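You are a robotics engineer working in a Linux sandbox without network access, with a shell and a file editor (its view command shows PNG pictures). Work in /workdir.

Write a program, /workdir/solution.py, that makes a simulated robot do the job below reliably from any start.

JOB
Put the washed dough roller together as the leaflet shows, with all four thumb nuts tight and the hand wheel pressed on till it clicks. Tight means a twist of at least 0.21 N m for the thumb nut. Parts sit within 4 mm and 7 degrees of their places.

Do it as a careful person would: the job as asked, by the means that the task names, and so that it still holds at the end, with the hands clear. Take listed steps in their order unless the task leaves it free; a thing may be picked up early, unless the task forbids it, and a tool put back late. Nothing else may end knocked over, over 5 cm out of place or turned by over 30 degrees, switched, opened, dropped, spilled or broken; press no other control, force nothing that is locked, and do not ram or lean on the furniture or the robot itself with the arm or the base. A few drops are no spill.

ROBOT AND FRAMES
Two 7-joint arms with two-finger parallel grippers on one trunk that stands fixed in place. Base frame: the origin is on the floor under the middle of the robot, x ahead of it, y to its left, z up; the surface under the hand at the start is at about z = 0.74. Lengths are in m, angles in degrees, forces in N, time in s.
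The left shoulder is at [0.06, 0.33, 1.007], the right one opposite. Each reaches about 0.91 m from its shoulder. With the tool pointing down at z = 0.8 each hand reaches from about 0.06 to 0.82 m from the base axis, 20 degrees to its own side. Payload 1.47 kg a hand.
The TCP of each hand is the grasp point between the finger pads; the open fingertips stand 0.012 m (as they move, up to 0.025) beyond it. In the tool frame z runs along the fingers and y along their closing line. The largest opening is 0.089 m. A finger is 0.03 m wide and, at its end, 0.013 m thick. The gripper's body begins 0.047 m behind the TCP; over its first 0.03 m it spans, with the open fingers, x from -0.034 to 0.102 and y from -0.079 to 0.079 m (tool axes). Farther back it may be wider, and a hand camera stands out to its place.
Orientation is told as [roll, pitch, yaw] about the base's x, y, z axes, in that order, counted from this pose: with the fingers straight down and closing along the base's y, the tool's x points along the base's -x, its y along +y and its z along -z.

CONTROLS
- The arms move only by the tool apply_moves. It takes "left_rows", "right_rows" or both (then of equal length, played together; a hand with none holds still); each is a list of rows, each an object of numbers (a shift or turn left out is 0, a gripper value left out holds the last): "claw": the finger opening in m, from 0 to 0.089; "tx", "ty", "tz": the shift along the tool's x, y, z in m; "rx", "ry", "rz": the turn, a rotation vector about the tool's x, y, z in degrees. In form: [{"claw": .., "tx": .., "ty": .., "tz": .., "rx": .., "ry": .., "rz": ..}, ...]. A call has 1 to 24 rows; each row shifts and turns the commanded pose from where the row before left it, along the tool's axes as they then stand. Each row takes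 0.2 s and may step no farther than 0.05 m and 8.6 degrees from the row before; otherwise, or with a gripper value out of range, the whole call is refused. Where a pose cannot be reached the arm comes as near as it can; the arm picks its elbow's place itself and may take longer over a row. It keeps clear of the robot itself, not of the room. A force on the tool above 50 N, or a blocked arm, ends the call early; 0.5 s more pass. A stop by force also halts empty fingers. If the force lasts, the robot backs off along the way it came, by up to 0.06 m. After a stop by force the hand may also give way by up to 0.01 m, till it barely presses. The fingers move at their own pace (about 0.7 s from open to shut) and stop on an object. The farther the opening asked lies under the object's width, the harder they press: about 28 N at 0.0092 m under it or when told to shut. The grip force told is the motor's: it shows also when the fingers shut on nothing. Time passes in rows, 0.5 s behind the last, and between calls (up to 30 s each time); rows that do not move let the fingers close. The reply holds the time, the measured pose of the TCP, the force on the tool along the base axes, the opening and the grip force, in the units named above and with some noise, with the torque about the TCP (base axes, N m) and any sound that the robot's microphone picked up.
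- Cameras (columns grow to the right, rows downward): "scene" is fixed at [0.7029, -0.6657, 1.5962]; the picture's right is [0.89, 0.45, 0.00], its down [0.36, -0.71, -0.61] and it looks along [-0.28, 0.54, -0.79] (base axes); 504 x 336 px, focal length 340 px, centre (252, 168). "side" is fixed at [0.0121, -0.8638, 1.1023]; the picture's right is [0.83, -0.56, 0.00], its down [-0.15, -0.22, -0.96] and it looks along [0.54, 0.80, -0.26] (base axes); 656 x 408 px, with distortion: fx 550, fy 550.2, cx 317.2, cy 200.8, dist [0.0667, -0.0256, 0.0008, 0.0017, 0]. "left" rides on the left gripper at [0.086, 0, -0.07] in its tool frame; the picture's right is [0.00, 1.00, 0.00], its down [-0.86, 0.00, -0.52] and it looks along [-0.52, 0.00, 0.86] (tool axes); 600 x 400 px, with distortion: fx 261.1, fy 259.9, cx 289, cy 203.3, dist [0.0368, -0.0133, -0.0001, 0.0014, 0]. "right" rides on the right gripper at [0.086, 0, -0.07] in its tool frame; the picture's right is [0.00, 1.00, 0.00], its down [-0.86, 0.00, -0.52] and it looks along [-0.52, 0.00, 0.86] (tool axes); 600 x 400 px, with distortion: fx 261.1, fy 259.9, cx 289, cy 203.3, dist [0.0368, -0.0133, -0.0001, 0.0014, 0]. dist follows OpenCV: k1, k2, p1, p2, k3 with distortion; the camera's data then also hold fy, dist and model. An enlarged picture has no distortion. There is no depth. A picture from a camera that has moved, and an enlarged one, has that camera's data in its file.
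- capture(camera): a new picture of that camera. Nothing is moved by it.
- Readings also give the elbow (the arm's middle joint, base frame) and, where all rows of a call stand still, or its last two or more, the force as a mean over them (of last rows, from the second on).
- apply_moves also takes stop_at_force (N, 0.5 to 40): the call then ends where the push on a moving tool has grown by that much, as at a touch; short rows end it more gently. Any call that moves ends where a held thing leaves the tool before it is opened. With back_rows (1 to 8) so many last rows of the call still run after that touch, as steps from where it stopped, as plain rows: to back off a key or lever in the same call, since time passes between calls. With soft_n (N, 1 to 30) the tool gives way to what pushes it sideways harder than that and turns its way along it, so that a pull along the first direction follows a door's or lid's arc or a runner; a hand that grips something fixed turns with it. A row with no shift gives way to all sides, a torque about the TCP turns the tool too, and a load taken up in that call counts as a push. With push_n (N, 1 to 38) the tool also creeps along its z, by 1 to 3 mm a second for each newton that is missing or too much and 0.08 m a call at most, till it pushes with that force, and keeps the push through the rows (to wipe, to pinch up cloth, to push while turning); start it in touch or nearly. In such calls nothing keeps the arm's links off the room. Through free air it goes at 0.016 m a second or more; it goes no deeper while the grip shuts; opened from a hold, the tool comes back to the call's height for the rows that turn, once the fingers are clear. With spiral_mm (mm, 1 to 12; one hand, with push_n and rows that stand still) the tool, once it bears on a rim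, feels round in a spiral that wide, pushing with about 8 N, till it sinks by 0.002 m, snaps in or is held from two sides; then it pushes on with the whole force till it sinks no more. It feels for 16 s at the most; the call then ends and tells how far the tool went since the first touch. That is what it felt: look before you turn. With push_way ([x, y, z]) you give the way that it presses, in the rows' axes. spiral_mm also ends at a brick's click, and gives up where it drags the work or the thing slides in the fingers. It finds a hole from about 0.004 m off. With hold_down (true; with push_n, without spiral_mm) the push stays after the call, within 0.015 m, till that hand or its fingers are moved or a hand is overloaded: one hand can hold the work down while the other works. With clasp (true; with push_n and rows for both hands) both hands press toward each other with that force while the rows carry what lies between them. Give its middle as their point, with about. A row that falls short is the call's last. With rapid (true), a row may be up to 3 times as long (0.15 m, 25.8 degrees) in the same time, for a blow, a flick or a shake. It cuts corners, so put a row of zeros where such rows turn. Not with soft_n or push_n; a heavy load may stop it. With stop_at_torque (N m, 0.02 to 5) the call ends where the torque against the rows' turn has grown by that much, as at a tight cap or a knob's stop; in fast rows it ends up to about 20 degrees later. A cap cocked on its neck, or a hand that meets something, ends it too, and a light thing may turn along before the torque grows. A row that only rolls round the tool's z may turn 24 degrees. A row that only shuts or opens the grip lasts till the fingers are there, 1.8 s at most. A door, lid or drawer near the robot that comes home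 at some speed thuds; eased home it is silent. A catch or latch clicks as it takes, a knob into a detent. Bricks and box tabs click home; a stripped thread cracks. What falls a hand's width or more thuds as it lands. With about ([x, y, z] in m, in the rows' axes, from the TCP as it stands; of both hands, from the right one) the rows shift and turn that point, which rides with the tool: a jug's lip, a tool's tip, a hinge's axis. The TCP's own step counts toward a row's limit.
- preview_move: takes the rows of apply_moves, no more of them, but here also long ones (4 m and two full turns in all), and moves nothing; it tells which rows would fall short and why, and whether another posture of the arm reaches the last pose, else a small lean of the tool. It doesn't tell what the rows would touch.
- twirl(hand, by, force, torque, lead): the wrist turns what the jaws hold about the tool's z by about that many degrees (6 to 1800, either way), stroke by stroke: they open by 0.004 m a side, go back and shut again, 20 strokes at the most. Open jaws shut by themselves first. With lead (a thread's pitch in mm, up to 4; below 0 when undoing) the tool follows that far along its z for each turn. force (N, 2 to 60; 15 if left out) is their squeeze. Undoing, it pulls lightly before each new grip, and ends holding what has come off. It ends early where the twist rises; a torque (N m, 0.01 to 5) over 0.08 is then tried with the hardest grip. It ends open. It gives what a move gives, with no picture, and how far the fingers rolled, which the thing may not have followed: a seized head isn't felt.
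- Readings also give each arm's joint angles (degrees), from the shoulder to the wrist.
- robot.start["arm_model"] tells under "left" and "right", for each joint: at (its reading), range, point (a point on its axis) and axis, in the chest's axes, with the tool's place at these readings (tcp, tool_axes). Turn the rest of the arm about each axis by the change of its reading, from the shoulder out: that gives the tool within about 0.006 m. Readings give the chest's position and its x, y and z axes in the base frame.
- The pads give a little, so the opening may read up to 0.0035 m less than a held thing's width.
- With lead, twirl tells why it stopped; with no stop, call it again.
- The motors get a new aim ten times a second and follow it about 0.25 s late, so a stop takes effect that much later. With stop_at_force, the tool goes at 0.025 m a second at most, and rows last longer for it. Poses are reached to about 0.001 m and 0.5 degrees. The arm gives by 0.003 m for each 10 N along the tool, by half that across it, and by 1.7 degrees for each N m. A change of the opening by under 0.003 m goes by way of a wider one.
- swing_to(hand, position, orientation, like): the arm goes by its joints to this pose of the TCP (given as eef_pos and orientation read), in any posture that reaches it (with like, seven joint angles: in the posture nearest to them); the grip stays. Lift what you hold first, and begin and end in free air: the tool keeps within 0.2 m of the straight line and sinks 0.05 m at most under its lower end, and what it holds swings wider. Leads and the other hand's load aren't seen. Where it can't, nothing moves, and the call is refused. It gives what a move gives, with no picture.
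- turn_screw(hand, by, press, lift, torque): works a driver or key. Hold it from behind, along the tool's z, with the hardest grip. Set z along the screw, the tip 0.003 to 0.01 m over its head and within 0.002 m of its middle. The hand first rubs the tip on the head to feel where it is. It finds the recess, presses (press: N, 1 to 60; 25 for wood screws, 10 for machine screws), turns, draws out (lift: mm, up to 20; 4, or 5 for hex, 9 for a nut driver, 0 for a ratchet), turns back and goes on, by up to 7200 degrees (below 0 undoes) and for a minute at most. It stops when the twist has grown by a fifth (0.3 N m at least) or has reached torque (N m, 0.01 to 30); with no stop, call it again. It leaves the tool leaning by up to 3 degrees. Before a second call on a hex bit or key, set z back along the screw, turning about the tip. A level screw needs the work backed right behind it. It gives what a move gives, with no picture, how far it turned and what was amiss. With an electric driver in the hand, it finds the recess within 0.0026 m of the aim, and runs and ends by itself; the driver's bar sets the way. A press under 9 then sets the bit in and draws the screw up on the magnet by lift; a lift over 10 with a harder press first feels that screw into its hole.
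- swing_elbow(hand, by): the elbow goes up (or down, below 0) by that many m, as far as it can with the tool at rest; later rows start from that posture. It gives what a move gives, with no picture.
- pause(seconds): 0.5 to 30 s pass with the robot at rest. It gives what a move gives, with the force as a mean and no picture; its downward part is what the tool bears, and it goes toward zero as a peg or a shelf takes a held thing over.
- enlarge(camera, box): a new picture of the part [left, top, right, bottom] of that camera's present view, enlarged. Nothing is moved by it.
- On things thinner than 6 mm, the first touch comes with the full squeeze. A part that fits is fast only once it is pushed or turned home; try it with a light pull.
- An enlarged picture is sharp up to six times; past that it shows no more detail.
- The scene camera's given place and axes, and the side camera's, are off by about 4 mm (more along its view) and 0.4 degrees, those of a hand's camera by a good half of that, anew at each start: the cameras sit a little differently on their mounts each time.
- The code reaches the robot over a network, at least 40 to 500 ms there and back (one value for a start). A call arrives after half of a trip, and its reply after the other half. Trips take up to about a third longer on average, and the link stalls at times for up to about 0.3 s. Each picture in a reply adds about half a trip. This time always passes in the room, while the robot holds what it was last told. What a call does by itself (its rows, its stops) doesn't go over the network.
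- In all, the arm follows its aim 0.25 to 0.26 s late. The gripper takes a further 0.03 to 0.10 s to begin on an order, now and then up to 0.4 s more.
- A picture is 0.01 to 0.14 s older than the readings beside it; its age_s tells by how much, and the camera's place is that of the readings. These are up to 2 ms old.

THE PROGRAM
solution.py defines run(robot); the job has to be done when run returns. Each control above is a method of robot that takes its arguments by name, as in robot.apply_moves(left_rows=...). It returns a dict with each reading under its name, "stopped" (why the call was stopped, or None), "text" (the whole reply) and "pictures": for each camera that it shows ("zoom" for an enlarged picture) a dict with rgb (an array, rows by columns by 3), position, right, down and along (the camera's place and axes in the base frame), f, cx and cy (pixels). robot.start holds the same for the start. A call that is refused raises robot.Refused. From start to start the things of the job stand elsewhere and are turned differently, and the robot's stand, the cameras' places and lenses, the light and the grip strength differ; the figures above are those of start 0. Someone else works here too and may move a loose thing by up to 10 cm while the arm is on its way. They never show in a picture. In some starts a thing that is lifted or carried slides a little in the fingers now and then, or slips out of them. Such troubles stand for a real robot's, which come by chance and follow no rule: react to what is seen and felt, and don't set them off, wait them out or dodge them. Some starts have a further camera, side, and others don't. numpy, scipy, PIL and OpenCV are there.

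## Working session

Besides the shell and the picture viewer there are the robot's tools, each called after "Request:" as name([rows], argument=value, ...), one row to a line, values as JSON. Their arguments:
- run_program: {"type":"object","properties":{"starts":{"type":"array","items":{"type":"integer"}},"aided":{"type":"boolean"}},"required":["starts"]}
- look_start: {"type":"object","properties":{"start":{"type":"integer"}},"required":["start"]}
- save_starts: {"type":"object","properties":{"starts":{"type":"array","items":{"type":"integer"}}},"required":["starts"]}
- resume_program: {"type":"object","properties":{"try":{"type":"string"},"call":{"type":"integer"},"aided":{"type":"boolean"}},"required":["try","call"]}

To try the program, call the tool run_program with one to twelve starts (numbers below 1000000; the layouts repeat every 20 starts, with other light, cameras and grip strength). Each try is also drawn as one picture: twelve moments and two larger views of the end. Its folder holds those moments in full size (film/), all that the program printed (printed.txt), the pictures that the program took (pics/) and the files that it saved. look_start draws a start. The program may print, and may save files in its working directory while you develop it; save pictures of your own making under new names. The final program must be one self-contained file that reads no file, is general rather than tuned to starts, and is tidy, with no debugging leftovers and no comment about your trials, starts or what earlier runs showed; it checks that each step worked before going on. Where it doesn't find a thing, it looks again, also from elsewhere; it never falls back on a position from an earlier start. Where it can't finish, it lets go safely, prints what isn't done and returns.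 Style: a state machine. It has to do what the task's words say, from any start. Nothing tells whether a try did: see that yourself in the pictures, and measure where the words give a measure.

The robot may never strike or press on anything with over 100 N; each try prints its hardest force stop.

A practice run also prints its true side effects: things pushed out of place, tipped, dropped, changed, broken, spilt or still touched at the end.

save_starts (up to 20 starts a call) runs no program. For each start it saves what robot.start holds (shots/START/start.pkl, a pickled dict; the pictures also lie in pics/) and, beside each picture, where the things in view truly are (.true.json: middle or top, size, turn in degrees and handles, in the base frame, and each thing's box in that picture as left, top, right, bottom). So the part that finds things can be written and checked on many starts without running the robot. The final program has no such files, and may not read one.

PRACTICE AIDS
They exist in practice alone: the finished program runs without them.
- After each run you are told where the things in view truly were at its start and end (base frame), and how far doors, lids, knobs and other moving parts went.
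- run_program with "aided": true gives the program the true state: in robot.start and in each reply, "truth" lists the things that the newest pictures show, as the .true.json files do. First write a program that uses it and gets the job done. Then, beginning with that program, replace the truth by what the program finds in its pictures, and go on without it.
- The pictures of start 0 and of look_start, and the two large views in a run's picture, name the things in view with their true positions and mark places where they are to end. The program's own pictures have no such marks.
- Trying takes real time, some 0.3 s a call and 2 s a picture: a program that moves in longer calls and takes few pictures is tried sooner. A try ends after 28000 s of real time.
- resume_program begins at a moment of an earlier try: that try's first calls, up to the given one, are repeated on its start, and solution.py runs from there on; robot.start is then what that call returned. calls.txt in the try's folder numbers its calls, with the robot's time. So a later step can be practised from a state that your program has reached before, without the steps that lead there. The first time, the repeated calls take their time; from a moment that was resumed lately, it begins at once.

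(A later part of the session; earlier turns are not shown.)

```bash
cd /workdir; cat src/32_fit.py src/34_find.py
```

```text
# ------------------------------------------------------------------ fitting shapes to the edges in pictures

def sample(image, pixels):
    return cv2.remap(image, pixels, None, cv2.INTER_LINEAR, borderMode=cv2.BORDER_REPLICATE).astype(np.float32)


def in_sight(eye, points, blockers):
    """Which of the points no blocker, a (shape, pose), hides from the eye."""
    result = np.ones(len(points), bool)
    lengths = np.linalg.norm(points - eye, axis=1)
    ways = (points - eye) / lengths[:, None]
    for shape, at in blockers:
        middle = carry(at, shape.middle) - eye
        along = np.clip(ways @ middle, 0, lengths)
        near = result & (middle @ middle - 2 * along * (ways @ middle) + along ** 2 < shape.half @ shape.half)
        if near.any():
            into = inverse(at)
            result[near] = shape.entry(carry(into, eye), carry(into, points[near])) > 1 - 0.0012 / lengths[near]
    return result


class Marks:
    """Points on the edges of a posed shape that a view shows, and the picture's edges found across each."""

    def __init__(self, view, shape, at, blockers, reach, most):
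        eye = view.eye
        points, tangents, colours = shape.outline(carry(inverse(at), eye[:3, 3]))
        points, tangents = carry(at, points), tangents @ at[:3, :3].T
        seen = carry(inverse(eye), points)
        chosen = np.flatnonzero((seen[:, 2] > 0.02) & view.inside(view.pixels(seen), 6))
        chosen = chosen[::1 + len(chosen) // most]
        chosen = chosen[in_sight(eye[:3, 3], points[chosen], [view.hand, (shape, at), *blockers])]
        self.view, self.count = view, len(chosen)
        if self.count < 8:
            return
        points, seen = points[chosen], seen[chosen]
        self.points, self.pixels = points, view.pixels(seen)
        step = view.project(points + 1e-4 * tangents[chosen]) - self.pixels
        self.scale = view.focal[0] / np.median(seen[:, 2])
        self.weights = np.minimum(np.linalg.norm(step, axis=1) * 1.5e4 / self.scale, 1)
        self.normals = unit(step) @ [[0, 1], [-1, 0]]
        pull = np.c_[self.normals, -(self.normals * seen[:, :2]).sum(1) / seen[:, 2]] * view.focal[0] / seen[:, 2:]
        self.mount_rates = -np.c_[pull, np.cross(seen, pull)]
        pull = pull @ eye[:3, :3].T
        self.rates = np.c_[pull, np.cross(points - at[:3, 3], pull)]
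        self.noise = np.hypot(0.35, 0.00025 * self.scale)
        self.half = int(np.clip(reach * self.scale, 3, 90)) + 2
        self.read_across(colours[chosen])

    def read_across(self, colours):
        view, steps = self.view, np.arange(-self.half, self.half + 1)
        places = (self.pixels[:, None] + steps[:, None] * self.normals[:, None]).astype(np.float32)
        by_x, by_y = (sample(slope, places) for slope in view.slopes)
        x, y = self.normals.T[:, :, None, None].astype(np.float32) * SLOPE_UNIT
        across, along = (np.sqrt(np.einsum("ijk,ijk->ij", slope, slope))
                         for slope in (by_x * x + by_y * y, by_y * x - by_x * y))
        strength = np.maximum(across - 0.8 * along - 0.008, 0)
        evidence = strength / (strength + 0.035)
        for colour in set(colours) - {HOLE, PLAIN}:
            rows = colours == colour
            tinted = ndimage.maximum_filter1d(sample(view.likeness(colour), places[rows]), 5) / 255
            evidence[rows] *= 0.3 + 0.7 * tinted
        before, here, after = across[:, :-2], across[:, 1:-1], across[:, 2:]
        self.peaks = evidence[:, 1:-1] * ((here >= before) & (here > after))
        bend = np.minimum(before - 2 * here + after, -1e-6)
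        self.places = steps[1:-1] + np.clip(0.5 * (before - after) / bend, -1, 1)

    def match(self, expected, blur):
        """For each mark, the likeliest edge near where it is expected: its place, and how much it counts."""
        width = np.hypot(self.noise * 1.6, blur * self.scale)
        likely = self.peaks * np.exp(-0.5 * ((self.places - expected[:, None]) / width) ** 2)
        best = np.arange(self.count), likely.argmax(1)
        return self.places[best], likely[best] * self.weights

    def scores(self, twists, blur):
        """How well the edges would be met after each of the twists."""
        width = np.hypot(0.8, blur * self.scale)
        offsets = np.arange(-int(2.5 * width), int(2.5 * width) + 1)
        rows = slice(None, None, 1 + self.count // 90)
        table = np.exp(ndimage.grey_dilation(np.log(self.peaks[rows] + 1e-4), structure=-0.5 * (offsets[None] / width) ** 2))
        table = (table - 0.7 * table.mean(1, keepdims=True)) * self.weights[rows, None]
        columns = (twists @ self.rates[rows].T + self.half - 0.5).astype(int).clip(0, table.shape[1] - 1)
        return table.take(columns + table.shape[1] * np.arange(len(table))).mean(1) * self.count


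def marks_in(views, shape, at, blockers, reach, most=260):
    found = [Marks(view, shape, at, blockers, reach, most) for view in views]
    return [marks for marks in found if marks.count >= 8]


def freedom(shifts, degrees, axes=np.eye(3), lever=(0, 0, 0)):
    """How far a pose may be off along and about each of the axes, as a map from unit noise to twists.

    The lever leads from the point that it turns about to its origin.
    """
    result = np.kron(np.eye(2), axes) * np.r_[np.ones(3) * shifts, np.radians(np.ones(3) * degrees)]
    result[:3] += np.cross(result[3:].T, lever).T
    return result


@dataclass
class Fit:
    """A pose, the share of the shape's edges that the pictures show there, and how many were looked for.

    `weakest` is that share among the edges that face the way in which the fit is least borne out.
    """
    at: np.ndarray
    support: float = 0.0
    count: int = 0
    weakest: float = 0.0

    def merit(self):
        return (self.support + self.weakest) / 2


def search(shape, start, views, blockers, loose, most=260, draws=1200):
    """A rough fit: the pose, within the freedom, that meets the most edges."""
    at_middle = loose[:3] + np.cross(loose[3:].T, start[:3, :3] @ shape.middle).T
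    reach = np.linalg.norm(at_middle, 2) + np.linalg.norm(loose[3:], 2) * np.linalg.norm(shape.half) * 0.6
    marks = marks_in(views, shape, start, blockers, 1.6 * reach, most)
    if not marks:
        return Fit(start)
    chance, best = np.random.default_rng(0), np.zeros((1, 6))
    for share, count in ((1.0, draws), (0.35, draws // 20), (0.15, draws // 20)):
        twists = np.repeat(best, count, axis=0)
        twists = np.vstack([best, twists + share * chance.uniform(-1.3, 1.3, twists.shape) @ loose.T])
        scores = sum(each.scores(twists, 0.17 * reach * share ** 0.5) for each in marks)
        best = twists[np.argsort(-scores)[:8]]
    count = sum(each.count for each in marks)
    return Fit(nudge(start, best[0]), scores.max() / count, count)


def fit(shape, start, views, blockers, loose, wide=True):
    """Fits a shape to the views, from a start that is off by about the freedom `loose` at most."""
    at = search(shape, start, views, blockers, loose).at if wide else start
    for blurs in ((0.0012, 0.001, 0.0008, 0.0006), (0.0005, 0.0003, 0.0)):
        marks = marks_in(views, shape, at, blockers, 0.003)
        if not marks:
            return Fit(start)
        gone, change = np.linalg.pinv(loose) @ twist_between(start, at), np.zeros(6)
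        for blur in blurs:
            normal, pulls = np.eye(6), -gone
            for each in marks:
                rates = each.rates @ loose
                places, weights = each.match(rates @ change, blur)
                weighted = rates.T * weights / (2 * each.noise ** 2)
                normal, pulls = normal + weighted @ rates, pulls + weighted @ places
            change = np.linalg.solve(normal, pulls)
        at = nudge(at, loose @ change)
    met = np.concatenate([each.match(each.rates @ loose @ change, 0)[1] for each in marks])
    weights, ways = np.concatenate([each.weights for each in marks]), unit(np.vstack([each.rates[:, :3] for each in marks]))
    found, sought = (ways.T * each @ ways + each.mean() * np.eye(3) for each in (met, weights))
    return Fit(at, met.sum() / weights.sum(), len(met), np.linalg.eigvals(np.linalg.solve(sought, found)).real.min())


def best_of(fits):
    return max(fits, key=lambda found: found.support)


def steady_or_shifted(shape, start, views, blockers, narrow, wide):
    """The fit within the narrow freedom, unless the views clearly show the shape elsewhere within the wide one."""
    steady, shifted = fit(shape, start, views, blockers, narrow, wide=False), fit(shape, start, views, blockers, wide)
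    return shifted if shifted.support > 1.2 * steady.support + 0.03 else steady


def seen_through(shape, at, views, bodies):
    """The share that the views show of those edges of the bodies which the posed shape ought to hide."""
    met, sought = 0.0, 5.0
    for body in bodies:
        for marks in marks_in(views, *body, [other for other in bodies if other is not body], 0.003):
            inner = ndimage.minimum_filter(marks.view.covered(shape.solids, at, 0), 9)
            hidden = inner[tuple(marks.pixels.round().astype(int).T[::-1])]
            hidden &= ~in_sight(marks.view.eye[:3, 3], marks.points, [(shape, at)])
            met += marks.match(np.zeros(marks.count), 0.0004)[1] @ hidden
            sought += marks.weights @ hidden
    return met / sought


def either_way_up(shape, found, views, blockers):
    """The fit, or the same with the shape turned over about its main solid, whichever accounts for more edges."""
    pivot = shape.solids[0].middle
    start = found.at @ pose(pivot) @ OVERTURNED @ pose(-pivot)
    other = fit(shape, start, views, blockers, freedom(0.0015, 6, lever=-start[:3, :3] @ pivot))
    return max(found, other, key=lambda each: (each.support - 0.15) * each.count)


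def calibrate(things, freedoms, views, rounds):
    """Adjusts the camera mounts together with the poses of the things.

    Each round has a reach, within which every view first finds the things by itself, and a blur for their edges.
    """
    cameras = list(dict.fromkeys(view.camera for view in views))
    mount_loose = freedom(0.003, 0.3)
    size = 6 * (len(cameras) + len(things))
    for reach, blur in rounds:
        normal, pulls = np.eye(size), np.zeros(size)
        for k, camera in enumerate(cameras):
            gone = twist_between(np.eye(4), inverse(CAMERA_MOUNT) @ camera.mount)
            pulls[6 * k:6 * k + 6] = -np.linalg.solve(mount_loose, gone)
        for (k, thing), view in itertools.product(enumerate(things), views):
            shape, blockers = thing.kind.shape, [other.body for other in things if other is not thing]
            index = np.add.outer([6 * cameras.index(view.camera), 6 * (len(cameras) + k)], range(6)).ravel()
            seen = fit(shape, thing.at, [view], blockers, freedom(reach, 1)) if reach else Fit(thing.at, 1)
            for marks in marks_in([view], shape, seen.at, blockers, 0.001 + 2.5 * blur):
                rates = np.c_[marks.mount_rates @ mount_loose, marks.rates @ freedoms[k]]
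                places, weights = marks.match(np.zeros(marks.count), blur)
                weighted = rates.T * weights * min(seen.support / 0.55, 1) ** 8 / (2 * marks.noise ** 2)
                normal[np.ix_(index, index)] += weighted @ rates
                pulls[index] += weighted @ (places + marks.rates @ twist_between(thing.at, seen.at))
        changes = np.linalg.solve(normal, pulls).reshape(-1, 6)
        for camera, change in zip(cameras, changes):
            camera.mount = camera.mount @ nudge(np.eye(4), mount_loose @ change)
        for thing, loose, change in zip(things, freedoms, changes[len(cameras):]):
            thing.at = nudge(thing.at, loose @ change)


# ------------------------------------------------------------------ finding things in a set of views

class Chart:
    """A grid over a stretch of the table, onto which the views are laid at a chosen height."""

    def __init__(self, views, low, high, cell, known=()):
        self.views, self.low, self.cell = views, np.array(low), cell
        self.size = tuple(((np.array(high) - low) / cell).astype(int).tolist())
        self.masks = [255 * view.free.astype(np.uint8) for view in views]
        self.hide(known)

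    def hide(self, bodies):
        """Leaves out the pixels that these (shape, pose) take up."""
        for (view, mask), (shape, at) in itertools.product(zip(self.views, self.masks), bodies):
            mask[view.covered(shape.solids, at, 1)] = 0

    def places(self, cells):
        return self.low + np.asarray(cells) * self.cell

    def blend(self, height, image_of, then=np.float32):
        """The mean over the views of image_of(view), laid onto the grid; and the weight behind it."""
        total, weight = 0, 1e-3
        x, y = np.meshgrid(*(np.float32(self.low[k] + np.arange(self.size[k]) * self.cell) for k in (0, 1)))
        plane = np.array([[self.cell, 0, self.low[0]], [0, self.cell, self.low[1]], [0, 0, height]])
        flags = cv2.INTER_LINEAR | cv2.WARP_INVERSE_MAP
        for view, mask in zip(self.views, self.masks):
            eye = view.eye
            warp = view.matrix @ eye[:3, :3].T @ (plane - np.outer(eye[:3, 3], Z))
            over_x, over_y, over_z = eye[:3, 3].tolist()
            slant = cv2.magnitude(x - over_x, y - over_y) / max(over_z - float(height), 0.01)
            share = cv2.warpPerspective(mask, warp, self.size, flags=flags) * ramp(slant, 1.5, 0.4) / 255
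            laid = cv2.warpPerspective(image_of(view), warp, self.size, flags=flags, borderMode=cv2.BORDER_REPLICATE)
            total, weight = total + np.atleast_3d(then(laid)) * share[..., None], weight + share
        return (total / np.maximum(weight, 0.25)[..., None]).squeeze(), weight

    def colour(self, colour, height):
        return self.blend(height, lambda view: view.likeness(colour))[0] / 255

    def edges(self, height):
        """The edges at that height, as the cosine and sine of twice their direction, times their strength."""
        def directions(shade):
            by_x, by_y = (cv2.Scharr(shade, -1, dx, 1 - dx, scale=1 / 32) for dx in (1, 0))
            xx, xy, yy = (cv2.transform(product, np.ones((1, 3))) for product in (by_x ** 2, by_x * by_y, by_y ** 2))
            return np.dstack([yy - xx, -2 * xy]) / (xx + yy + 0.06 ** 2)[..., None]
        return cv2.GaussianBlur(self.blend(height, View.shade, directions)[0], (0, 0), 0.8)

    def peaks(self, scores, spacing, count, least):
        tops = np.argwhere((scores == ndimage.maximum_filter(scores, int(2 * spacing / self.cell) + 1)) & (scores > least))
        return tops[np.argsort(-scores[tuple(tops.T)])[:count]]

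    def patches(self, mask, close, least_width):
        """The outlines of the mask's patches, with small gaps closed and narrow pieces left out."""
        for operation, size in ((cv2.MORPH_CLOSE, close), (cv2.MORPH_OPEN, least_width)):
            disc = cv2.getStructuringElement(cv2.MORPH_ELLIPSE, (int(size / self.cell) | 1,) * 2)
            mask = cv2.morphologyEx(mask.astype(np.uint8), operation, disc)
        outlines = cv2.findContours(mask, cv2.RETR_EXTERNAL, cv2.CHAIN_APPROX_SIMPLE)[0]
        return [outline for outline in outlines if cv2.contourArea(outline) * self.cell ** 2 > least_width ** 2 / 2]


def filtered(image, kernel):
    return cv2.filter2D(image, -1, kernel.astype(np.float32), borderType=cv2.BORDER_CONSTANT)


def standing(shape, turned, ground):
    """The pose, over the origin, in which the shape rests on the ground."""
    return moved(turned, (ground - carry(turned, shape.corners)[:, 2].min()) * Z)


def outline_guesses(chart, shape, resting, yaws, count):
    """Poses where the shape's outline from above meets edges and has the right colour inside."""
    colour = shape.solids[0].colour
    points, tangents, _ = shape.outline(carry(inverse(resting), carry(resting, shape.middle) + Z))
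    points, tangents = carry(resting, points), tangents @ resting[:3, :3].T
    level = np.abs(tangents[:, 2]) < 0.7
    heights = points[level, 2]
    height = heights[np.argmax((np.abs(heights - heights[:, None]) < 0.003).sum(1))]
    chosen = level & (np.abs(points[:, 2] - height) < 0.008)
    points, angles = points[chosen], 2 * np.arctan2(tangents[chosen, 1], tangents[chosen, 0])
    faces = [carry(resting, solid.corners) for solid in shape.solids if solid.colour == colour]
    faces = [face for face in faces if face[:, 2].max() > height - 0.008]
    edges, tint = chart.edges(height), chart.colour(colour, height)
    half = int(np.linalg.norm(points[:, :2], axis=1).max() / chart.cell) + 2
    top, best = np.zeros_like(tint), np.zeros_like(tint)
    for yaw in yaws:
        kernels, spin = np.zeros((3, 2 * half + 1, 2 * half + 1), np.float32), turn(Z, yaw)
        column, row = (carry(spin, points)[:, :2] / chart.cell + half).round().astype(int).T
        for kernel, wave in zip(kernels, (np.cos, np.sin)):
            np.add.at(kernel, (row, column), wave(angles + 2 * np.radians(yaw)) / len(points))
        for face in faces:
            corners = (carry(spin, face)[:, :2] / chart.cell + half).round().astype(np.int32)
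            cv2.fillConvexPoly(kernels[2], cv2.convexHull(corners), 1)
        met = filtered(edges[..., 0], kernels[0]) + filtered(edges[..., 1], kernels[1])
        scores = met * filtered(tint, kernels[2] / kernels[2].sum())
        best[scores > top], top = yaw, np.maximum(scores, top)
    return [shift(*chart.places((column, row))) @ turn(Z, best[row, column]) @ resting
            for row, column in chart.peaks(top, 0.02, count, 0.07)]


def leaning_guesses(chart, kind, relief, count):
    """Poses in any of the part's leanings, and at any height, where its edges and its colour show above the relief."""
    shape, rise, levels, bins = kind.shape, 0.006, 26, 12
    reach = np.linalg.norm(shape.half)
    pad, (columns, rows), angles = int(reach / chart.cell) + 2, chart.size, np.arange(bins) * 2 * np.pi / bins
    floor = relief.under(chart.places(np.dstack(np.mgrid[:rows, :columns][::-1])), 0.003)
    volume = np.zeros((bins + 1, levels + int(2 * reach / rise) + 2, rows + 2 * pad, columns + 2 * pad), np.uint8)
    for level in range(volume.shape[1]):
        height = TABLE + level * rise
        met = cv2.dilate(np.float32(chart.edges(height) @ (np.cos(angles), np.sin(angles))), np.ones((2, 2)))
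        layer = np.dstack([ramp(met, 0, 0.5), chart.colour(shape.solids[0].colour, height)])
        volume[:, level, pad:-pad, pad:-pad] = 100 * layer.transpose(2, 0, 1) * (floor < height)
    inner = np.vstack([(solid.middle + solid.corners[::1 + len(solid.corners) // 5]) / 2
                       for solid in shape.solids if solid.colour == shape.solids[0].colour])

    def mean(points, channels):
        cells = np.c_[(points - TABLE * Z) / (chart.cell, chart.cell, rise), channels][::1 + len(points) // 30]
        total = np.zeros((levels, rows, columns), np.uint16)
        for x, y, z, channel in cells.round().astype(int):
            total += volume[channel, z:z + levels, pad + y:pad + y + rows, pad + x:pad + x + columns]
        return total * np.float32(0.01 / max(len(cells), 1))

    top, best, starts = np.zeros((rows, columns)), np.zeros((rows, columns, 2), int), []
    for turned in kind.leanings:
        at = standing(shape, turned @ pose(-shape.middle), TABLE)
        points, tangents, _ = shape.outline(carry(inverse(at), (0, 0, TABLE + 1)))
        points, tangents = carry(at, points), tangents @ at[:3, :3].T
        level = (np.abs(tangents[:, 2]) < 0.75) & (points[:, 2] > TABLE + 0.004)
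        directions = (np.arctan2(tangents[:, 1], tangents[:, 0]) * bins / np.pi).round().astype(int) % bins
        lengthwise = np.cos(angles[directions] - angles[np.bincount(directions[level], minlength=1).argmax()]) > 0
        sides, ends = (mean(points[group], directions[group]) for group in (level & lengthwise, level & ~lengthwise))
        scores = sides * (sides if kind.rolls else ends) * mean(carry(at, inner), np.full(len(inner), bins)) * level.sum() ** 0.2
        better = scores.max(0) > top
        top[better], best[better, 0], best[better, 1] = scores[:, better].max(0), len(starts), scores[:, better].argmax(0)
        starts.append(at)
    return [shift(*chart.places((column, row)), best[row, column, 1] * rise) @ starts[best[row, column, 0]]
            for row, column in chart.peaks(top, 0.006, count, 0.02)]


def take_on(kind, guess, views, blockers):
    """Fits a large part, starting from a rough guess; a promising fit is followed up."""
    fits = [Fit(guess)]
    for degrees in (6, 3):
        at = fits[-1].at
        loose = freedom(0.005, (0 if kind.rolls else degrees, degrees, degrees), at[:3, :3], -at[:3, :3] @ kind.shape.middle)
        fits.append(fit(kind.shape, at, views, blockers, loose))
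        if fits[-1].support < 0.15:
            break
    return max(fits, key=Fit.merit)


def patch_guesses(chart, kind, heights, count):
    """The middles of patches that have the part's colour and about its size, each with its score.

    The score is high where a patch stands alone and has, unlike a shadow, an edge all round it or the wheel's red handle.
    """
    radius, scores, guesses = kind.patch / chart.cell, [], []
    half = int(2 * radius)
    distance = np.hypot(*np.mgrid[-half:half + 1, -half:half + 1]) / radius
    inner, outer = (part / part.sum() for part in (distance < 0.8, (distance > 1.4) & (distance < 1.9)))
    for height in heights:
        tint = chart.colour(kind.shape.solids[0].colour, height)
        around = filtered(tint, outer)
        scores.append(filtered(tint, inner) - around - np.sqrt(np.abs(filtered(tint ** 2, outer) - around ** 2)))
    best, top, outward = np.argmax(scores, 0), np.max(scores, 0), circle(Z, 0 * Z, 1, 24)[:, :2]
    rings = np.linspace(0.5, 1.5, 13)[:, None, None] * radius * outward
    along_rings = -np.c_[outward[:, 0] ** 2 - outward[:, 1] ** 2, 2 * outward.prod(1)]
    layer = functools.lru_cache(functools.partial(chart.colour, RED) if kind is WHEEL else chart.edges)
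    for row, column in chart.peaks(top, 1.2 * kind.patch, count, 0.12):
        height = heights[best[row, column]]
        seen = sample(layer(height), np.float32(rings + (column, row)))
        sign = np.percentile(seen, 98) if kind is WHEEL else (seen * along_rings).sum(2).max(0).mean()
        guesses.append((np.r_[chart.places((column, row)), height], (top[row, column] + sign) / 2))
    return guesses


def triangulated(views):
    """The places of the features that are seen in two of the views."""
    sift = cv2.SIFT_create(contrastThreshold=0.03)
    features = []
    for view in views:
        keys, looks = sift.detectAndCompute(cv2.cvtColor(view.rgb, cv2.COLOR_RGB2GRAY), view.free.astype(np.uint8))
        if len(keys) > 1:
            features.append((view.eye[:3, 3], view.rays([key.pt for key in keys]), looks))
    points = [np.zeros((0, 3))]
    for (eye, rays, looks), (other_eye, other_rays, other_looks) in itertools.combinations(features, 2):
        pairs = np.array([(best.queryIdx, best.trainIdx) for best, second in cv2.BFMatcher().knnMatch(looks, other_looks, 2)
                          if best.distance < 0.75 * second.distance], int).reshape(-1, 2)
        first, second = rays[pairs[:, 0]], other_rays[pairs[:, 1]]
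        normal = np.cross(first, second)
        sine = np.linalg.norm(normal, axis=1) + 1e-9
        depth = (np.cross(other_eye - eye, second) * normal).sum(1) / sine ** 2
        meet = (sine > 0.15) & (np.abs(normal @ (other_eye - eye)) < 0.002 * sine) & (depth > 0.1)
        points.append((eye + first * depth[:, None])[meet])
    return np.vstack(points)


def find_leaflet(views):
    """A wedge that holds the leaning leaflet, in a list; the list is empty if no such sheet shows."""
    points = triangulated(views)
    points = points[(points[:, 2] > TABLE + 0.015) & (points[:, 2] < TABLE + 0.4)]
    if len(points) < 60:
        return []
    first, second, third = points[np.random.default_rng(0).integers(len(points), size=(3, 500))]
    normals = unit(np.cross(second - first, third - first))
    on = np.abs(points @ normals.T - (normals * first).sum(1)) < 0.004
    on &= (np.abs(normals[:, 2]) < 0.9) & (np.linalg.norm(normals, axis=1) > 0.5)
    points = points[on[:, on.sum(0).argmax()]]
    if len(points) < 60:
        return []
    middle = points.mean(0)
    normal = np.linalg.svd(points - middle, full_matrices=False)[2][2]
    across = unit(np.cross(Z, normal))
    up = np.cross(normal, across)
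    sides = np.percentile((points - middle) @ across, (2, 98)) + span(0.04)
    face = [middle + side * across + (height - middle[2]) * up / up[2]
            for side in sides for height in (TABLE, np.percentile(points[:, 2], 99) + 0.06)]
    return [Solid(face + [(x + 0.02, y, TABLE) for x, y, _ in face])]
```

```bash
cd /workdir; cat src/36_relief.py src/40_scene.py
```

```text
# ------------------------------------------------------------------ room to move in

class Relief:
    """The height of everything on the table, on a grid of 1 mm."""
    LOW, SIZE, CELL, UNIT = np.array([0.0, -0.85]), np.array([1100, 1750]), 0.001, 0.0001

    def __init__(self, bodies, ground=None):
        self.heights = np.zeros(self.SIZE[::-1], np.int16) if ground is None else ground.heights.copy()
        self.grown = {0: self.heights}
        for shape, at in bodies:
            for solid in shape.solids:
                self.add(solid, at)

    def add(self, solid, at):
        cells = np.clip((carry(at, solid.corners)[:, :2] - self.LOW) / self.CELL + 0.5, 0, self.SIZE - 1).astype(int)
        (left, near), (right, far) = cells.min(0), cells.max(0) + 1
        x = self.LOW[0] + np.arange(left, right) * self.CELL
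        y = self.LOW[1] + np.arange(near, far)[:, None] * self.CELL
        top, bottom = np.inf, -np.inf
        for normal, offset in zip(solid.planes[:, :3] @ at[:3, :3].T, solid.planes[:, 3]):
            rise = normal[2] if abs(normal[2]) > 1e-6 else 1e-6
            height = (normal @ at[:3, 3] - offset - normal[0] * x - normal[1] * y) / rise
            top, bottom = (np.minimum(top, height), bottom) if rise > 0 else (top, np.maximum(bottom, height))
        window = self.heights[near:far, left:right]
        window[:] = np.maximum(window, np.where(top >= bottom, (top - TABLE) / self.UNIT + 0.5, 0))

    def under(self, points, margin=0.0):
        """For each point, the height of the highest thing within the margin, sideways, of it."""
        cells = round(margin / self.CELL)
        if cells not in self.grown:
            form = cv2.MORPH_ELLIPSE if 1 < cells < 10 else cv2.MORPH_RECT
            self.grown[cells] = cv2.dilate(self.heights, cv2.getStructuringElement(form, (2 * cells + 1,) * 2))
        column, row = (((points[..., k] - self.LOW[k]) / self.CELL + 0.5).astype(int) for k in (0, 1))
        return TABLE + self.grown[cells].take(row * self.SIZE[0] + column, mode="clip") * self.UNIT

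    def lift(self, points, margin=0.0):
        """How far the points must rise to be over all that lies within the margin of them."""
        return (self.under(points, margin) - points[:, 2]).max()

    def rested(self, shape, at):
        return moved(at, self.lift(carry(at, shape.points)) * Z)

    def way_out(self, shape, at):
        """The shortest level shift that brings a part out from under all that hangs over it."""
        points = carry(at, shape.points)
        shifts = [distance * turned[:3, 0] for distance in np.arange(0, 0.1, 0.008) for turned in turns(Z, 30)]
        return next((by for by in shifts if self.lift(points + by) < 0.012), 0 * Z)

    def tightness(self, tool, width, opening):
        """How little room the hand has at this pose as it closes on a part; infinite if it has none."""
        fingers, rest = (carry(tool, points) for points in hand_skin(hand_at(width), hand_at(opening)))
        if self.lift(fingers, 0.001) > -0.0012 or self.lift(rest, 0.002) > -0.002:
            return np.inf
        return (sum(cost for margin, cost in ((0.005, 0.3), (0.003, 0.8), (0.002, 1.2)) if self.lift(fingers, margin) > -0.0012)
                + sum(cost for margin, cost in ((0.009, 0.8), (0.005, 1.2), (0.003, 2.0)) if self.lift(rest, margin) > -margin))

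    def route(self, arm, goal, points):
        """Two poses, over the hand and over the goal, between which these points of the tool clear everything."""
        height = min(arm.now[2, 3], goal[2, 3])
        while True:
            ends = [arm.pulled_in(at_height(at, height)) if height > at[2, 3] + 0.002 else at for at in (arm.now, goal)]
            lack = max(self.lift(carry(at, points), 0.02) for at in [ends[0], *arm.line(*ends), *arm.sweep(*ends)]) + 0.02
            if lack < 0 or height >= TABLE + 0.38:
                return ends
            height = min(height + min(lack, 0.06) + 0.006, TABLE + 0.38)

    def last_low(self, arm, goal, points):
        """The farthest pose toward the goal that these points of the tool get to while they stay low."""
        last, rise = arm.now, 0.0
        for at in arm.line(arm.now, at_height(goal, arm.now[2, 3])):
            lack = self.lift(carry(at, points), 0.03) + 0.024
            if lack > 0.06:
                break
            last, rise = at, max(rise, lack)
        return moved(last, rise * Z)


# ------------------------------------------------------------------ what is where

CLUTTER_HEIGHT, CLUTTER_OVERHANG = 0.05, 0.014


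@dataclass(eq=False)
class Thing:
    """A part on the table; until it is `exact`, it is only roughly known and needs a close look."""
    kind: Kind
    at: np.ndarray
    exact: bool = True

    @property
    def body(self):
        return self.kind.bulk if self.kind.patch and not self.exact else self.kind.shape, self.at

    @property
    def middle(self):
        return carry(self.at, self.kind.core)

    def surroundings(self, margin):
        return carry(self.at, box(*zip(self.kind.shape.middle - self.kind.shape.half - margin,
                                       self.kind.shape.middle + self.kind.shape.half + margin)).corners)


class Scene:
    """The base, the parts fitted to it, the loose parts, and everything else that is on the table."""
    BASE_FREEDOM = freedom((0.004, 0.004, 0.00005), (0, 0, 2.5))

    def __init__(self):
        self.base, self.fitted, self.loose = None, [], []
        self.leaflet, self.pegs, self.cradles = [], [], []
        self.blanks = []  # places where a close look showed no part
        self.bumps = []  # tool poses that the fingers could not get down to
        self.mishap = None  # the part that last went astray, where it was last known to be
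        self.front, self.ground, self.reliefs = 0.2, Relief([]), {}

    def bodies(self, without=None):
        machine = [self.base.body, *self.fitted_bodies(self.base.at)] if self.base else []
        return machine + [thing.body for thing in self.loose if thing is not without]

    def fitted_bodies(self, base_at):
        return [(step.kind.shape, base_at @ step.seat) for step in self.fitted]

    def relief(self, without=None):
        bodies = self.bodies(without)
        key = self.ground, *(at.tobytes() for _, at in bodies)
        if key not in self.reliefs:
            self.reliefs = {key: Relief(bodies, self.ground)}
        return self.reliefs[key]

    def neighbours(self, part):
        """The loose things that may be in the way of the fingers at this part, the nearest first."""
        def gap(thing):
            points = carry(inverse(thing.at) @ part.at, part.kind.shape.points)
            return min(solid.gap(points).min() for solid in thing.body[0].solids)
        return sorted((thing for thing in self.loose if thing is not part and gap(thing) < 0.03), key=gap)

    def read(self, views, wanted):
        """Finds the base, the wanted parts (a count for each kind) and the lie of the ground in the views."""
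        self.find_base(views)
        self.loose = []
        self.leaflet = find_leaflet(views) or self.leaflet
        self.front = self.find_front(views)
        hidden = [(Shape([solid]), UPRIGHT) for solid in self.leaflet]
        chart = self.chart(views, 0.003, self.bodies() + hidden, self.front - 0.04)
        for kind in wanted:
            if not kind.patch:
                self.find_large(chart, kind, wanted[kind])
        if not self.fitted:
            lying = [freedom(0.002, (0 if thing.kind.rolls else 1, 1, 2), thing.at[:3, :3])
                     for thing in self.loose]
            calibrate([self.base, *self.loose], [self.BASE_FREEDOM, *lying], views, [(0, 0.001), (0, 0.0005), (0, 0.0003), (0, 0)])
            self.pegs = self.pegs or [(FRAME_PEGS, thing.at) for thing in self.loose if thing.kind is FRAME]
        chart = self.chart(views, 0.002, self.bodies() + hidden, self.front + 0.002)
        self.map_ground(chart)
        for kind in sorted(wanted, key=lambda kind: -kind.patch):
            if kind.patch:
                self.find_small(chart, kind, wanted[kind])
        self.cradles = self.cradles or [thing.body for thing in self.loose
                                        if thing.kind in (STEEL_ROLLER, WOODEN_ROLLER, BAR, WHEEL)]

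    def chart(self, views, cell, known, near):
        middle = self.base.at[1, 3]
        return Chart(views, (near, middle - 0.68), (0.90, middle + 0.66), cell, known)

    def find_base(self, views):
        shape, found = BASE.shape, Fit(None)
        if self.base:
            found = fit(shape, self.base.at, views, self.fitted_bodies(self.base.at), self.BASE_FREEDOM)
        if found.support < 0.4:
            chart = Chart(views, (0.15, -0.45), (0.85, 0.55), 0.004)
            for guess in outline_guesses(chart, shape, standing(shape, UPRIGHT, TABLE), range(0, 180, 6), 3):
                found = best_of([found, fit(shape, guess, views, self.fitted_bodies(guess), self.BASE_FREEDOM)])
        if found.at is None:
            raise Trouble("the base is not to be seen")
        base = Thing(BASE, found.at)
        if not self.fitted:
            calibrate([base], [self.BASE_FREEDOM], views, [(0.008, 0), (0.006, 0), (0.003, 0), (0, 0.001), (0, 0.0005)])
            found = fit(shape, base.at, views, [], self.BASE_FREEDOM, wide=False)
        if found.support < 0.25:
            raise Trouble("the base is not to be seen")
        if self.base and self.base.at[:3, 0] @ base.at[:3, 0] < 0:
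            base.at = base.at @ turn(Z, 180)
        self.base = base

    def find_front(self, views):
        """The table's front edge: where the dark floor gives way to the light top."""
        middle = self.base.at[1, 3]
        chart = Chart(views, (0.12, middle - 0.35), (self.base.at[0, 3], middle + 0.35), 0.003)
        shade, weight = chart.blend(TABLE, View.shade)
        seen = weight > 0.25
        rises = (np.diff(shade.mean(2), axis=1) * (seen[:, 1:] & seen[:, :-1])).mean(0)
        return chart.places((ndimage.gaussian_filter1d(rises, 1).argmax() + 0.5, 0))[0]

    def doubt(self, place):
        return 0.3 * sum(np.linalg.norm((place - blank)[:2]) < 0.015 for blank in self.blanks)

    def clashes(self, thing):
        """Whether the thing would lie where another is known to be."""
        points = carry(thing.at, [solid.middle for solid in thing.kind.shape.solids])
        return (any(np.linalg.norm(thing.middle - other.middle) < 0.03 for other in self.loose)
                or any(solid.gap(carry(inverse(at), points)).min() < -0.001
                       for shape, at in self.fitted_bodies(self.base.at) for solid in shape.solids))

    def large_guesses(self, chart, kind, count):
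        """Batches of poses to try, with the merit that settles it: lying flat, leaning near a mishap, the best so far."""
        for rest, rise in itertools.product(kind.rests, (0.003, -0.008, 0.014)):
            yaws = range(0, 360 if kind is STEEL_ROLLER or rest is not UPRIGHT else 180, 6)
            yield outline_guesses(chart, kind.shape, standing(kind.shape, rest, BOARD_TOP + rise), yaws, count + 3), 0.44
        if self.mishap:
            near = Chart(chart.views, self.mishap.middle[:2] - 0.17, self.mishap.middle[:2] + 0.17, 0.004)
            yield leaning_guesses(near, kind, self.relief(), 24), 0.44
        yield [], -np.inf

    def find_large(self, chart, kind, count):
        def promise(found):
            return found.merit() - self.doubt(carry(found.at, kind.core))

        fits = []
        for guesses, enough in self.large_guesses(chart, kind, count):
            fits += [take_on(kind, guess, chart.views, self.bodies()) for guess in guesses]
            for found in sorted(fits, key=promise, reverse=True):
                thing = Thing(kind, found.at, exact=found.merit() > 0.33)
                if count and promise(found) > enough and found.merit() > 0.19 and found.count > 100 and not self.clashes(thing):
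                    self.loose.append(thing)
                    chart.hide([thing.body])
                    count -= 1
            if not count:
                return

    def find_small(self, chart, kind, count):
        """Takes the best patches on the ground; after a mishap with such a part, also those on the machine."""
        colour, core, height = kind.shape.solids[0].colour, kind.core, kind.shape.half[2]
        on_ground = patch_guesses(chart, kind, np.array([TABLE, BOARD_TOP]) + 1.2 * height, count + 9)
        guesses = [(self.ground.rested(kind.shape, pose(place - core)), score) for place, score in on_ground
                   if self.ground.lift(place[None]) < 0.01]
        if self.mishap and self.mishap.kind is kind:
            alike = [(shape, at) for shape, at in self.bodies() if shape.solids[0].colour == colour]
            near = Chart(chart.views, self.base.at[:2, 3] - 0.17, self.base.at[:2, 3] + 0.17, chart.cell,
                         alike + [thing.body for thing in self.loose])
            guesses += [(pose(place - core), score)
                        for place, score in patch_guesses(near, kind, TABLE + height + np.arange(0, 0.17, 0.004), 3)]
        for at, _ in sorted(guesses, key=lambda guess: self.doubt(carry(guess[0], core)) - guess[1]):
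            thing = Thing(kind, at, exact=False)
            if count and all(np.linalg.norm((thing.middle - other.middle)[:2]) > kind.patch for other in self.loose
                             if other.kind is kind):
                self.loose.append(thing)
                chart.hide([thing.body])
                count -= 1

    def map_ground(self, chart):
        """Maps the boards and the clutter; the room to the left of the boards is unknown and kept out of."""
        wood, weight = chart.blend(BOARD_TOP, lambda view: view.likeness(WOOD))
        boards = [cv2.boxPoints(cv2.minAreaRect(outline)) for outline in chart.patches(wood > 128, 0.07, 0.09)]
        odd = (weight > 0.25) & (wood / 255 + chart.colour(PLAIN, TABLE) + chart.colour(BLACK, TABLE) < 0.4)
        odd = cv2.fillPoly(odd.astype(np.uint8), [board.astype(np.int32) for board in boards], 0) if boards else odd
        feet = [chart.places(cv2.approxPolyDP(cv2.convexHull(outline), 1.5, True)[:, 0])
                for outline in chart.patches(odd, 0.02, 0.05)]
        clutter = [prism(foot, TABLE + CLUTTER_HEIGHT, CLUTTER_OVERHANG) for foot in feet]
        boards = [prism(chart.places(board), BOARD_TOP) for board in boards]
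        left = max([self.base.at[1, 3] + 0.40] + [board.corners[:, 1].max() for board in boards]) + 0.16
        beyond = box((0, 1.1), (left, left + 0.3), (TABLE, TABLE + 0.6))
        self.ground = Relief([(Shape([*boards, *clutter, *self.leaflet, beyond]), UPRIGHT), *self.pegs])
        chart.hide([(Shape([prism(foot, TABLE + CLUTTER_HEIGHT)]), UPRIGHT) for foot in feet])

    def orient(self, thing, views):
        """Finds out from close views how a part lies."""
        shape, core, blockers, found = thing.kind.shape, thing.kind.core, self.bodies(thing), Fit(thing.at)
        if not thing.kind.patch:
            return max((take_on(thing.kind, thing.at @ pose(pivot) @ flip @ pose(-pivot), views, blockers)
                        for pivot in (core, shape.solids[0].middle) for flip in FLIPS), key=Fit.merit)
        ground = self.relief(thing)
        for batch, degrees in zip(thing.kind.orientations, ((8, 8, 13), 15)):
            rough = []
            for turned in batch:
                start = moved(turned, thing.middle - carry(turned, core))
                start = moved(start, np.clip(ground.lift(carry(start, shape.points)), -0.006, 0.006) * Z)
                loose = freedom(0.0045, degrees, lever=-turned[:3, :3] @ core)
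                rough.append(search(shape, start, views, [], loose, most=110, draws=600))
            for start in sorted(rough, key=lambda each: -each.support)[:6]:
                loose = freedom(0.0015, 6, lever=-start.at[:3, :3] @ core)
                found = best_of([found, fit(shape, start.at, views, blockers, loose)])
            if found.support > 0.56:
                break
        return either_way_up(shape, found, views, blockers) if thing.kind is NUT else found

    def clearings(self, arms, radius):
        """The flattest open places: one for each arm and one for both."""
        relief, stride = Relief(self.cradles, self.relief()), 5
        heights = relief.heights[::stride, ::stride] * relief.UNIT + TABLE
        places = relief.LOW + np.dstack(np.mgrid[:heights.shape[0], :heights.shape[1]][::-1]) * stride * relief.CELL
        surveyed = (places[..., 0] > self.front) & (np.abs(places[..., 1] - self.base.at[1, 3]) < 0.56)
        room = sum(ndimage.distance_transform_edt((np.abs(heights - level) < 0.001) & surveyed)
                   for level in (TABLE, BOARD_TOP)) * stride * relief.CELL
        awkward = [np.maximum(np.abs(np.linalg.norm(places - arm.shoulder[:2], axis=2) - 0.45) - 0.12, 0) for arm in arms]
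        airy = ndimage.distance_transform_edt(heights < TABLE + 0.06) * stride * relief.CELL
        far = np.linalg.norm(places - self.base.at[:2, 3], axis=2)
        scores = np.minimum(room, radius + 0.015) + 0.3 * np.minimum(room, radius + 0.05) + 0.12 * np.minimum(airy, 0.2) - 0.03 * far
        return [places.reshape(-1, 2)[np.argmax(scores - 0.4 * cost)] for cost in (sum(awkward), *awkward)]
```

```bash
cd /workdir; awk 'length>120 {print FILENAME":"FNR": "length}' src/*.py | wc -l; awk 'length>120 {print FILENAME":"FNR": "$0}' src/*.py; python -m pyflakes --version; python -m pycodestyle --version; cat dev/sub.py
```

```text
33
src/11_parts.py:251:            pinch((0, 0, 0), X, 0.020, (0.003, 0.001), STEEP) + pinch((0, 0.025, 0.005), X, 0.020, (-0.004,), (-45,), ROUGH)
src/11_parts.py:261:              pinch((0.009, 0, 0), Y, 0.052, (0.011, 0.008), STEEP) + pinch((0.003, 0, 0), Y, 0.052, (0.007,), STEEP), 0.022)
src/20_arm.py:52:         angles = (-self.sign * self.bearing(tool), 0, 0, 100, 0, 80, self.sign * self.roll_for(tool)) if like is None else like
src/20_arm.py:117:         poses = [self.tool_at(angles)[0] for angles in np.linspace(first, last, 3 + int(np.abs(last - first).max() / 4))]
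src/20_arm.py:160:                                               orientation=orientation_of(goal), like=np.array(self.posture(goal)).tolist()))
src/30_camera.py:119:                 result = ramp(np.abs(wrapped(angle - hue)), 1.5 * tolerance, 0.7 * tolerance) * ramp(strength, faint, full)
src/32_fit.py:82:         table = np.exp(ndimage.grey_dilation(np.log(self.peaks[rows] + 1e-4), structure=-0.5 * (offsets[None] / width) ** 2))
src/32_fit.py:153:     weights, ways = np.concatenate([each.weights for each in marks]), unit(np.vstack([each.rates[:, :3] for each in marks]))
src/34_find.py:50:         tops = np.argwhere((scores == ndimage.maximum_filter(scores, int(2 * spacing / self.cell) + 1)) & (scores > least))
src/34_find.py:132:         scores = sides * (sides if kind.rolls else ends) * mean(carry(at, inner), np.full(len(inner), bins)) * level.sum() ** 0.2
src/34_find.py:134:         top[better], best[better, 0], best[better, 1] = scores[:, better].max(0), len(starts), scores[:, better].argmax(0)
src/34_find.py:145:         loose = freedom(0.005, (0 if kind.rolls else degrees, degrees, degrees), at[:3, :3], -at[:3, :3] @ kind.shape.middle)
src/34_find.py:155:     The score is high where a patch stands alone and has, unlike a shadow, an edge all round it or the wheel's red handle.
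src/34_find.py:187:         pairs = np.array([(best.queryIdx, best.trainIdx) for best, second in cv2.BFMatcher().knnMatch(looks, other_looks, 2)
src/36_relief.py:56:         return (sum(cost for margin, cost in ((0.005, 0.3), (0.003, 0.8), (0.002, 1.2)) if self.lift(fingers, margin) > -0.0012)
src/36_relief.py:57:                 + sum(cost for margin, cost in ((0.009, 0.8), (0.005, 1.2), (0.003, 2.0)) if self.lift(rest, margin) > -margin))
src/36_relief.py:64:             lack = max(self.lift(carry(at, points), 0.02) for at in [ends[0], *arm.line(*ends), *arm.sweep(*ends)]) + 0.02
src/40_scene.py:75:             calibrate([self.base, *self.loose], [self.BASE_FREEDOM, *lying], views, [(0, 0.001), (0, 0.0005), (0, 0.0003), (0, 0)])
src/40_scene.py:129:         """Batches of poses to try, with the merit that settles it: lying flat, leaning near a mishap, the best so far."""
src/40_scene.py:132:             yield outline_guesses(chart, kind.shape, standing(kind.shape, rest, BOARD_TOP + rise), yaws, count + 3), 0.44
src/40_scene.py:147:                 if count and promise(found) > enough and found.merit() > 0.19 and found.count > 100 and not self.clashes(thing):
src/40_scene.py:218:         awkward = [np.maximum(np.abs(np.linalg.norm(places - arm.shoulder[:2], axis=2) - 0.45) - 0.12, 0) for arm in arms]
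src/40_scene.py:221:         scores = np.minimum(room, radius + 0.015) + 0.3 * np.minimum(room, radius + 0.05) + 0.12 * np.minimum(airy, 0.2) - 0.03 * far
src/45_plan.py:106:                 new = all(max(apart(at @ same, spot.at)) > 0.05 for spot in spots[-24:] for same in self.kind.symmetries)
src/45_plan.py:144:             trip = np.linalg.norm(option[1][:3, 3] - last[:3, 3]) + abs(arm.roll_for(option[1]) - arm.roll_for(last)) / 250
src/50_job.py:27:     [((0.50, 0.32), 90, -10), ((0.52, 0.28), 190, -10), ((0.50, 0.0), 270, 0), ((0.47, 0.0), 150, 5), ((0.58, 0.0), 30, 15)],
src/50_job.py:28:     [((0.62, 0.36), 80, 8), ((0.42, 0.38), 150, -8), ((0.40, 0.12), 240, -5), ((0.56, 0.02), 200, -5), ((0.66, 0.14), 50, 12)],
src/50_job.py:29:     [((0.44, 0.44), 100, 0), ((0.64, 0.30), 200, -12), ((0.62, 0.18), 285, 10), ((0.42, -0.05), 220, 5), ((0.48, 0.12), 60, -5)],
src/50_job.py:124:         for arm in sorted(self.arms, key=lambda arm: np.linalg.norm(thing.middle - arm.shoulder) - 0.15 * (arm is self.arm)):
src/50_job.py:146:                 tool = arm.pulled_in(looking_at(np.array([x, middle + arm.sign * y, TABLE]), arm.sign * yaw, 0.40, tilt))
src/50_job.py:223:         steps = [step for step in self.todo if step.kind is self.part.kind] if self.left_at is None else [self.goal.step]
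src/50_job.py:245:         loose = freedom(0.0012, 3, lever=lever) if self.close_views else freedom((0.002, 0.002, 0.0005), (0.3, 0.3, 1.5), lever=lever)
src/50_job.py:393:             stopped = arm.play([{"claw": 0.025}] + [{"rz": degrees / count, "tz": sink / count}] * count, stop_at_torque=0.12)
def sub(path,*pairs):
    path='/workdir/src/'+path; s=open(path).read()
    for a,b in zip(pairs[::2],pairs[1::2]):
        assert s.count(a)==1,(path,s.count(a),a)
        s=s.replace(a,b)
    open(path,'w').write(s)
def between(path,a,b,new):
    path='/workdir/src/'+path; s=open(path).read()
    i=s.index(a); j=s.index(b,i+1) if b else len(s)
    open(path,'w').write(s[:i]+new+s[j:])
python3.13: No module named pyflakes
python3.13: No module named pycodestyle
```

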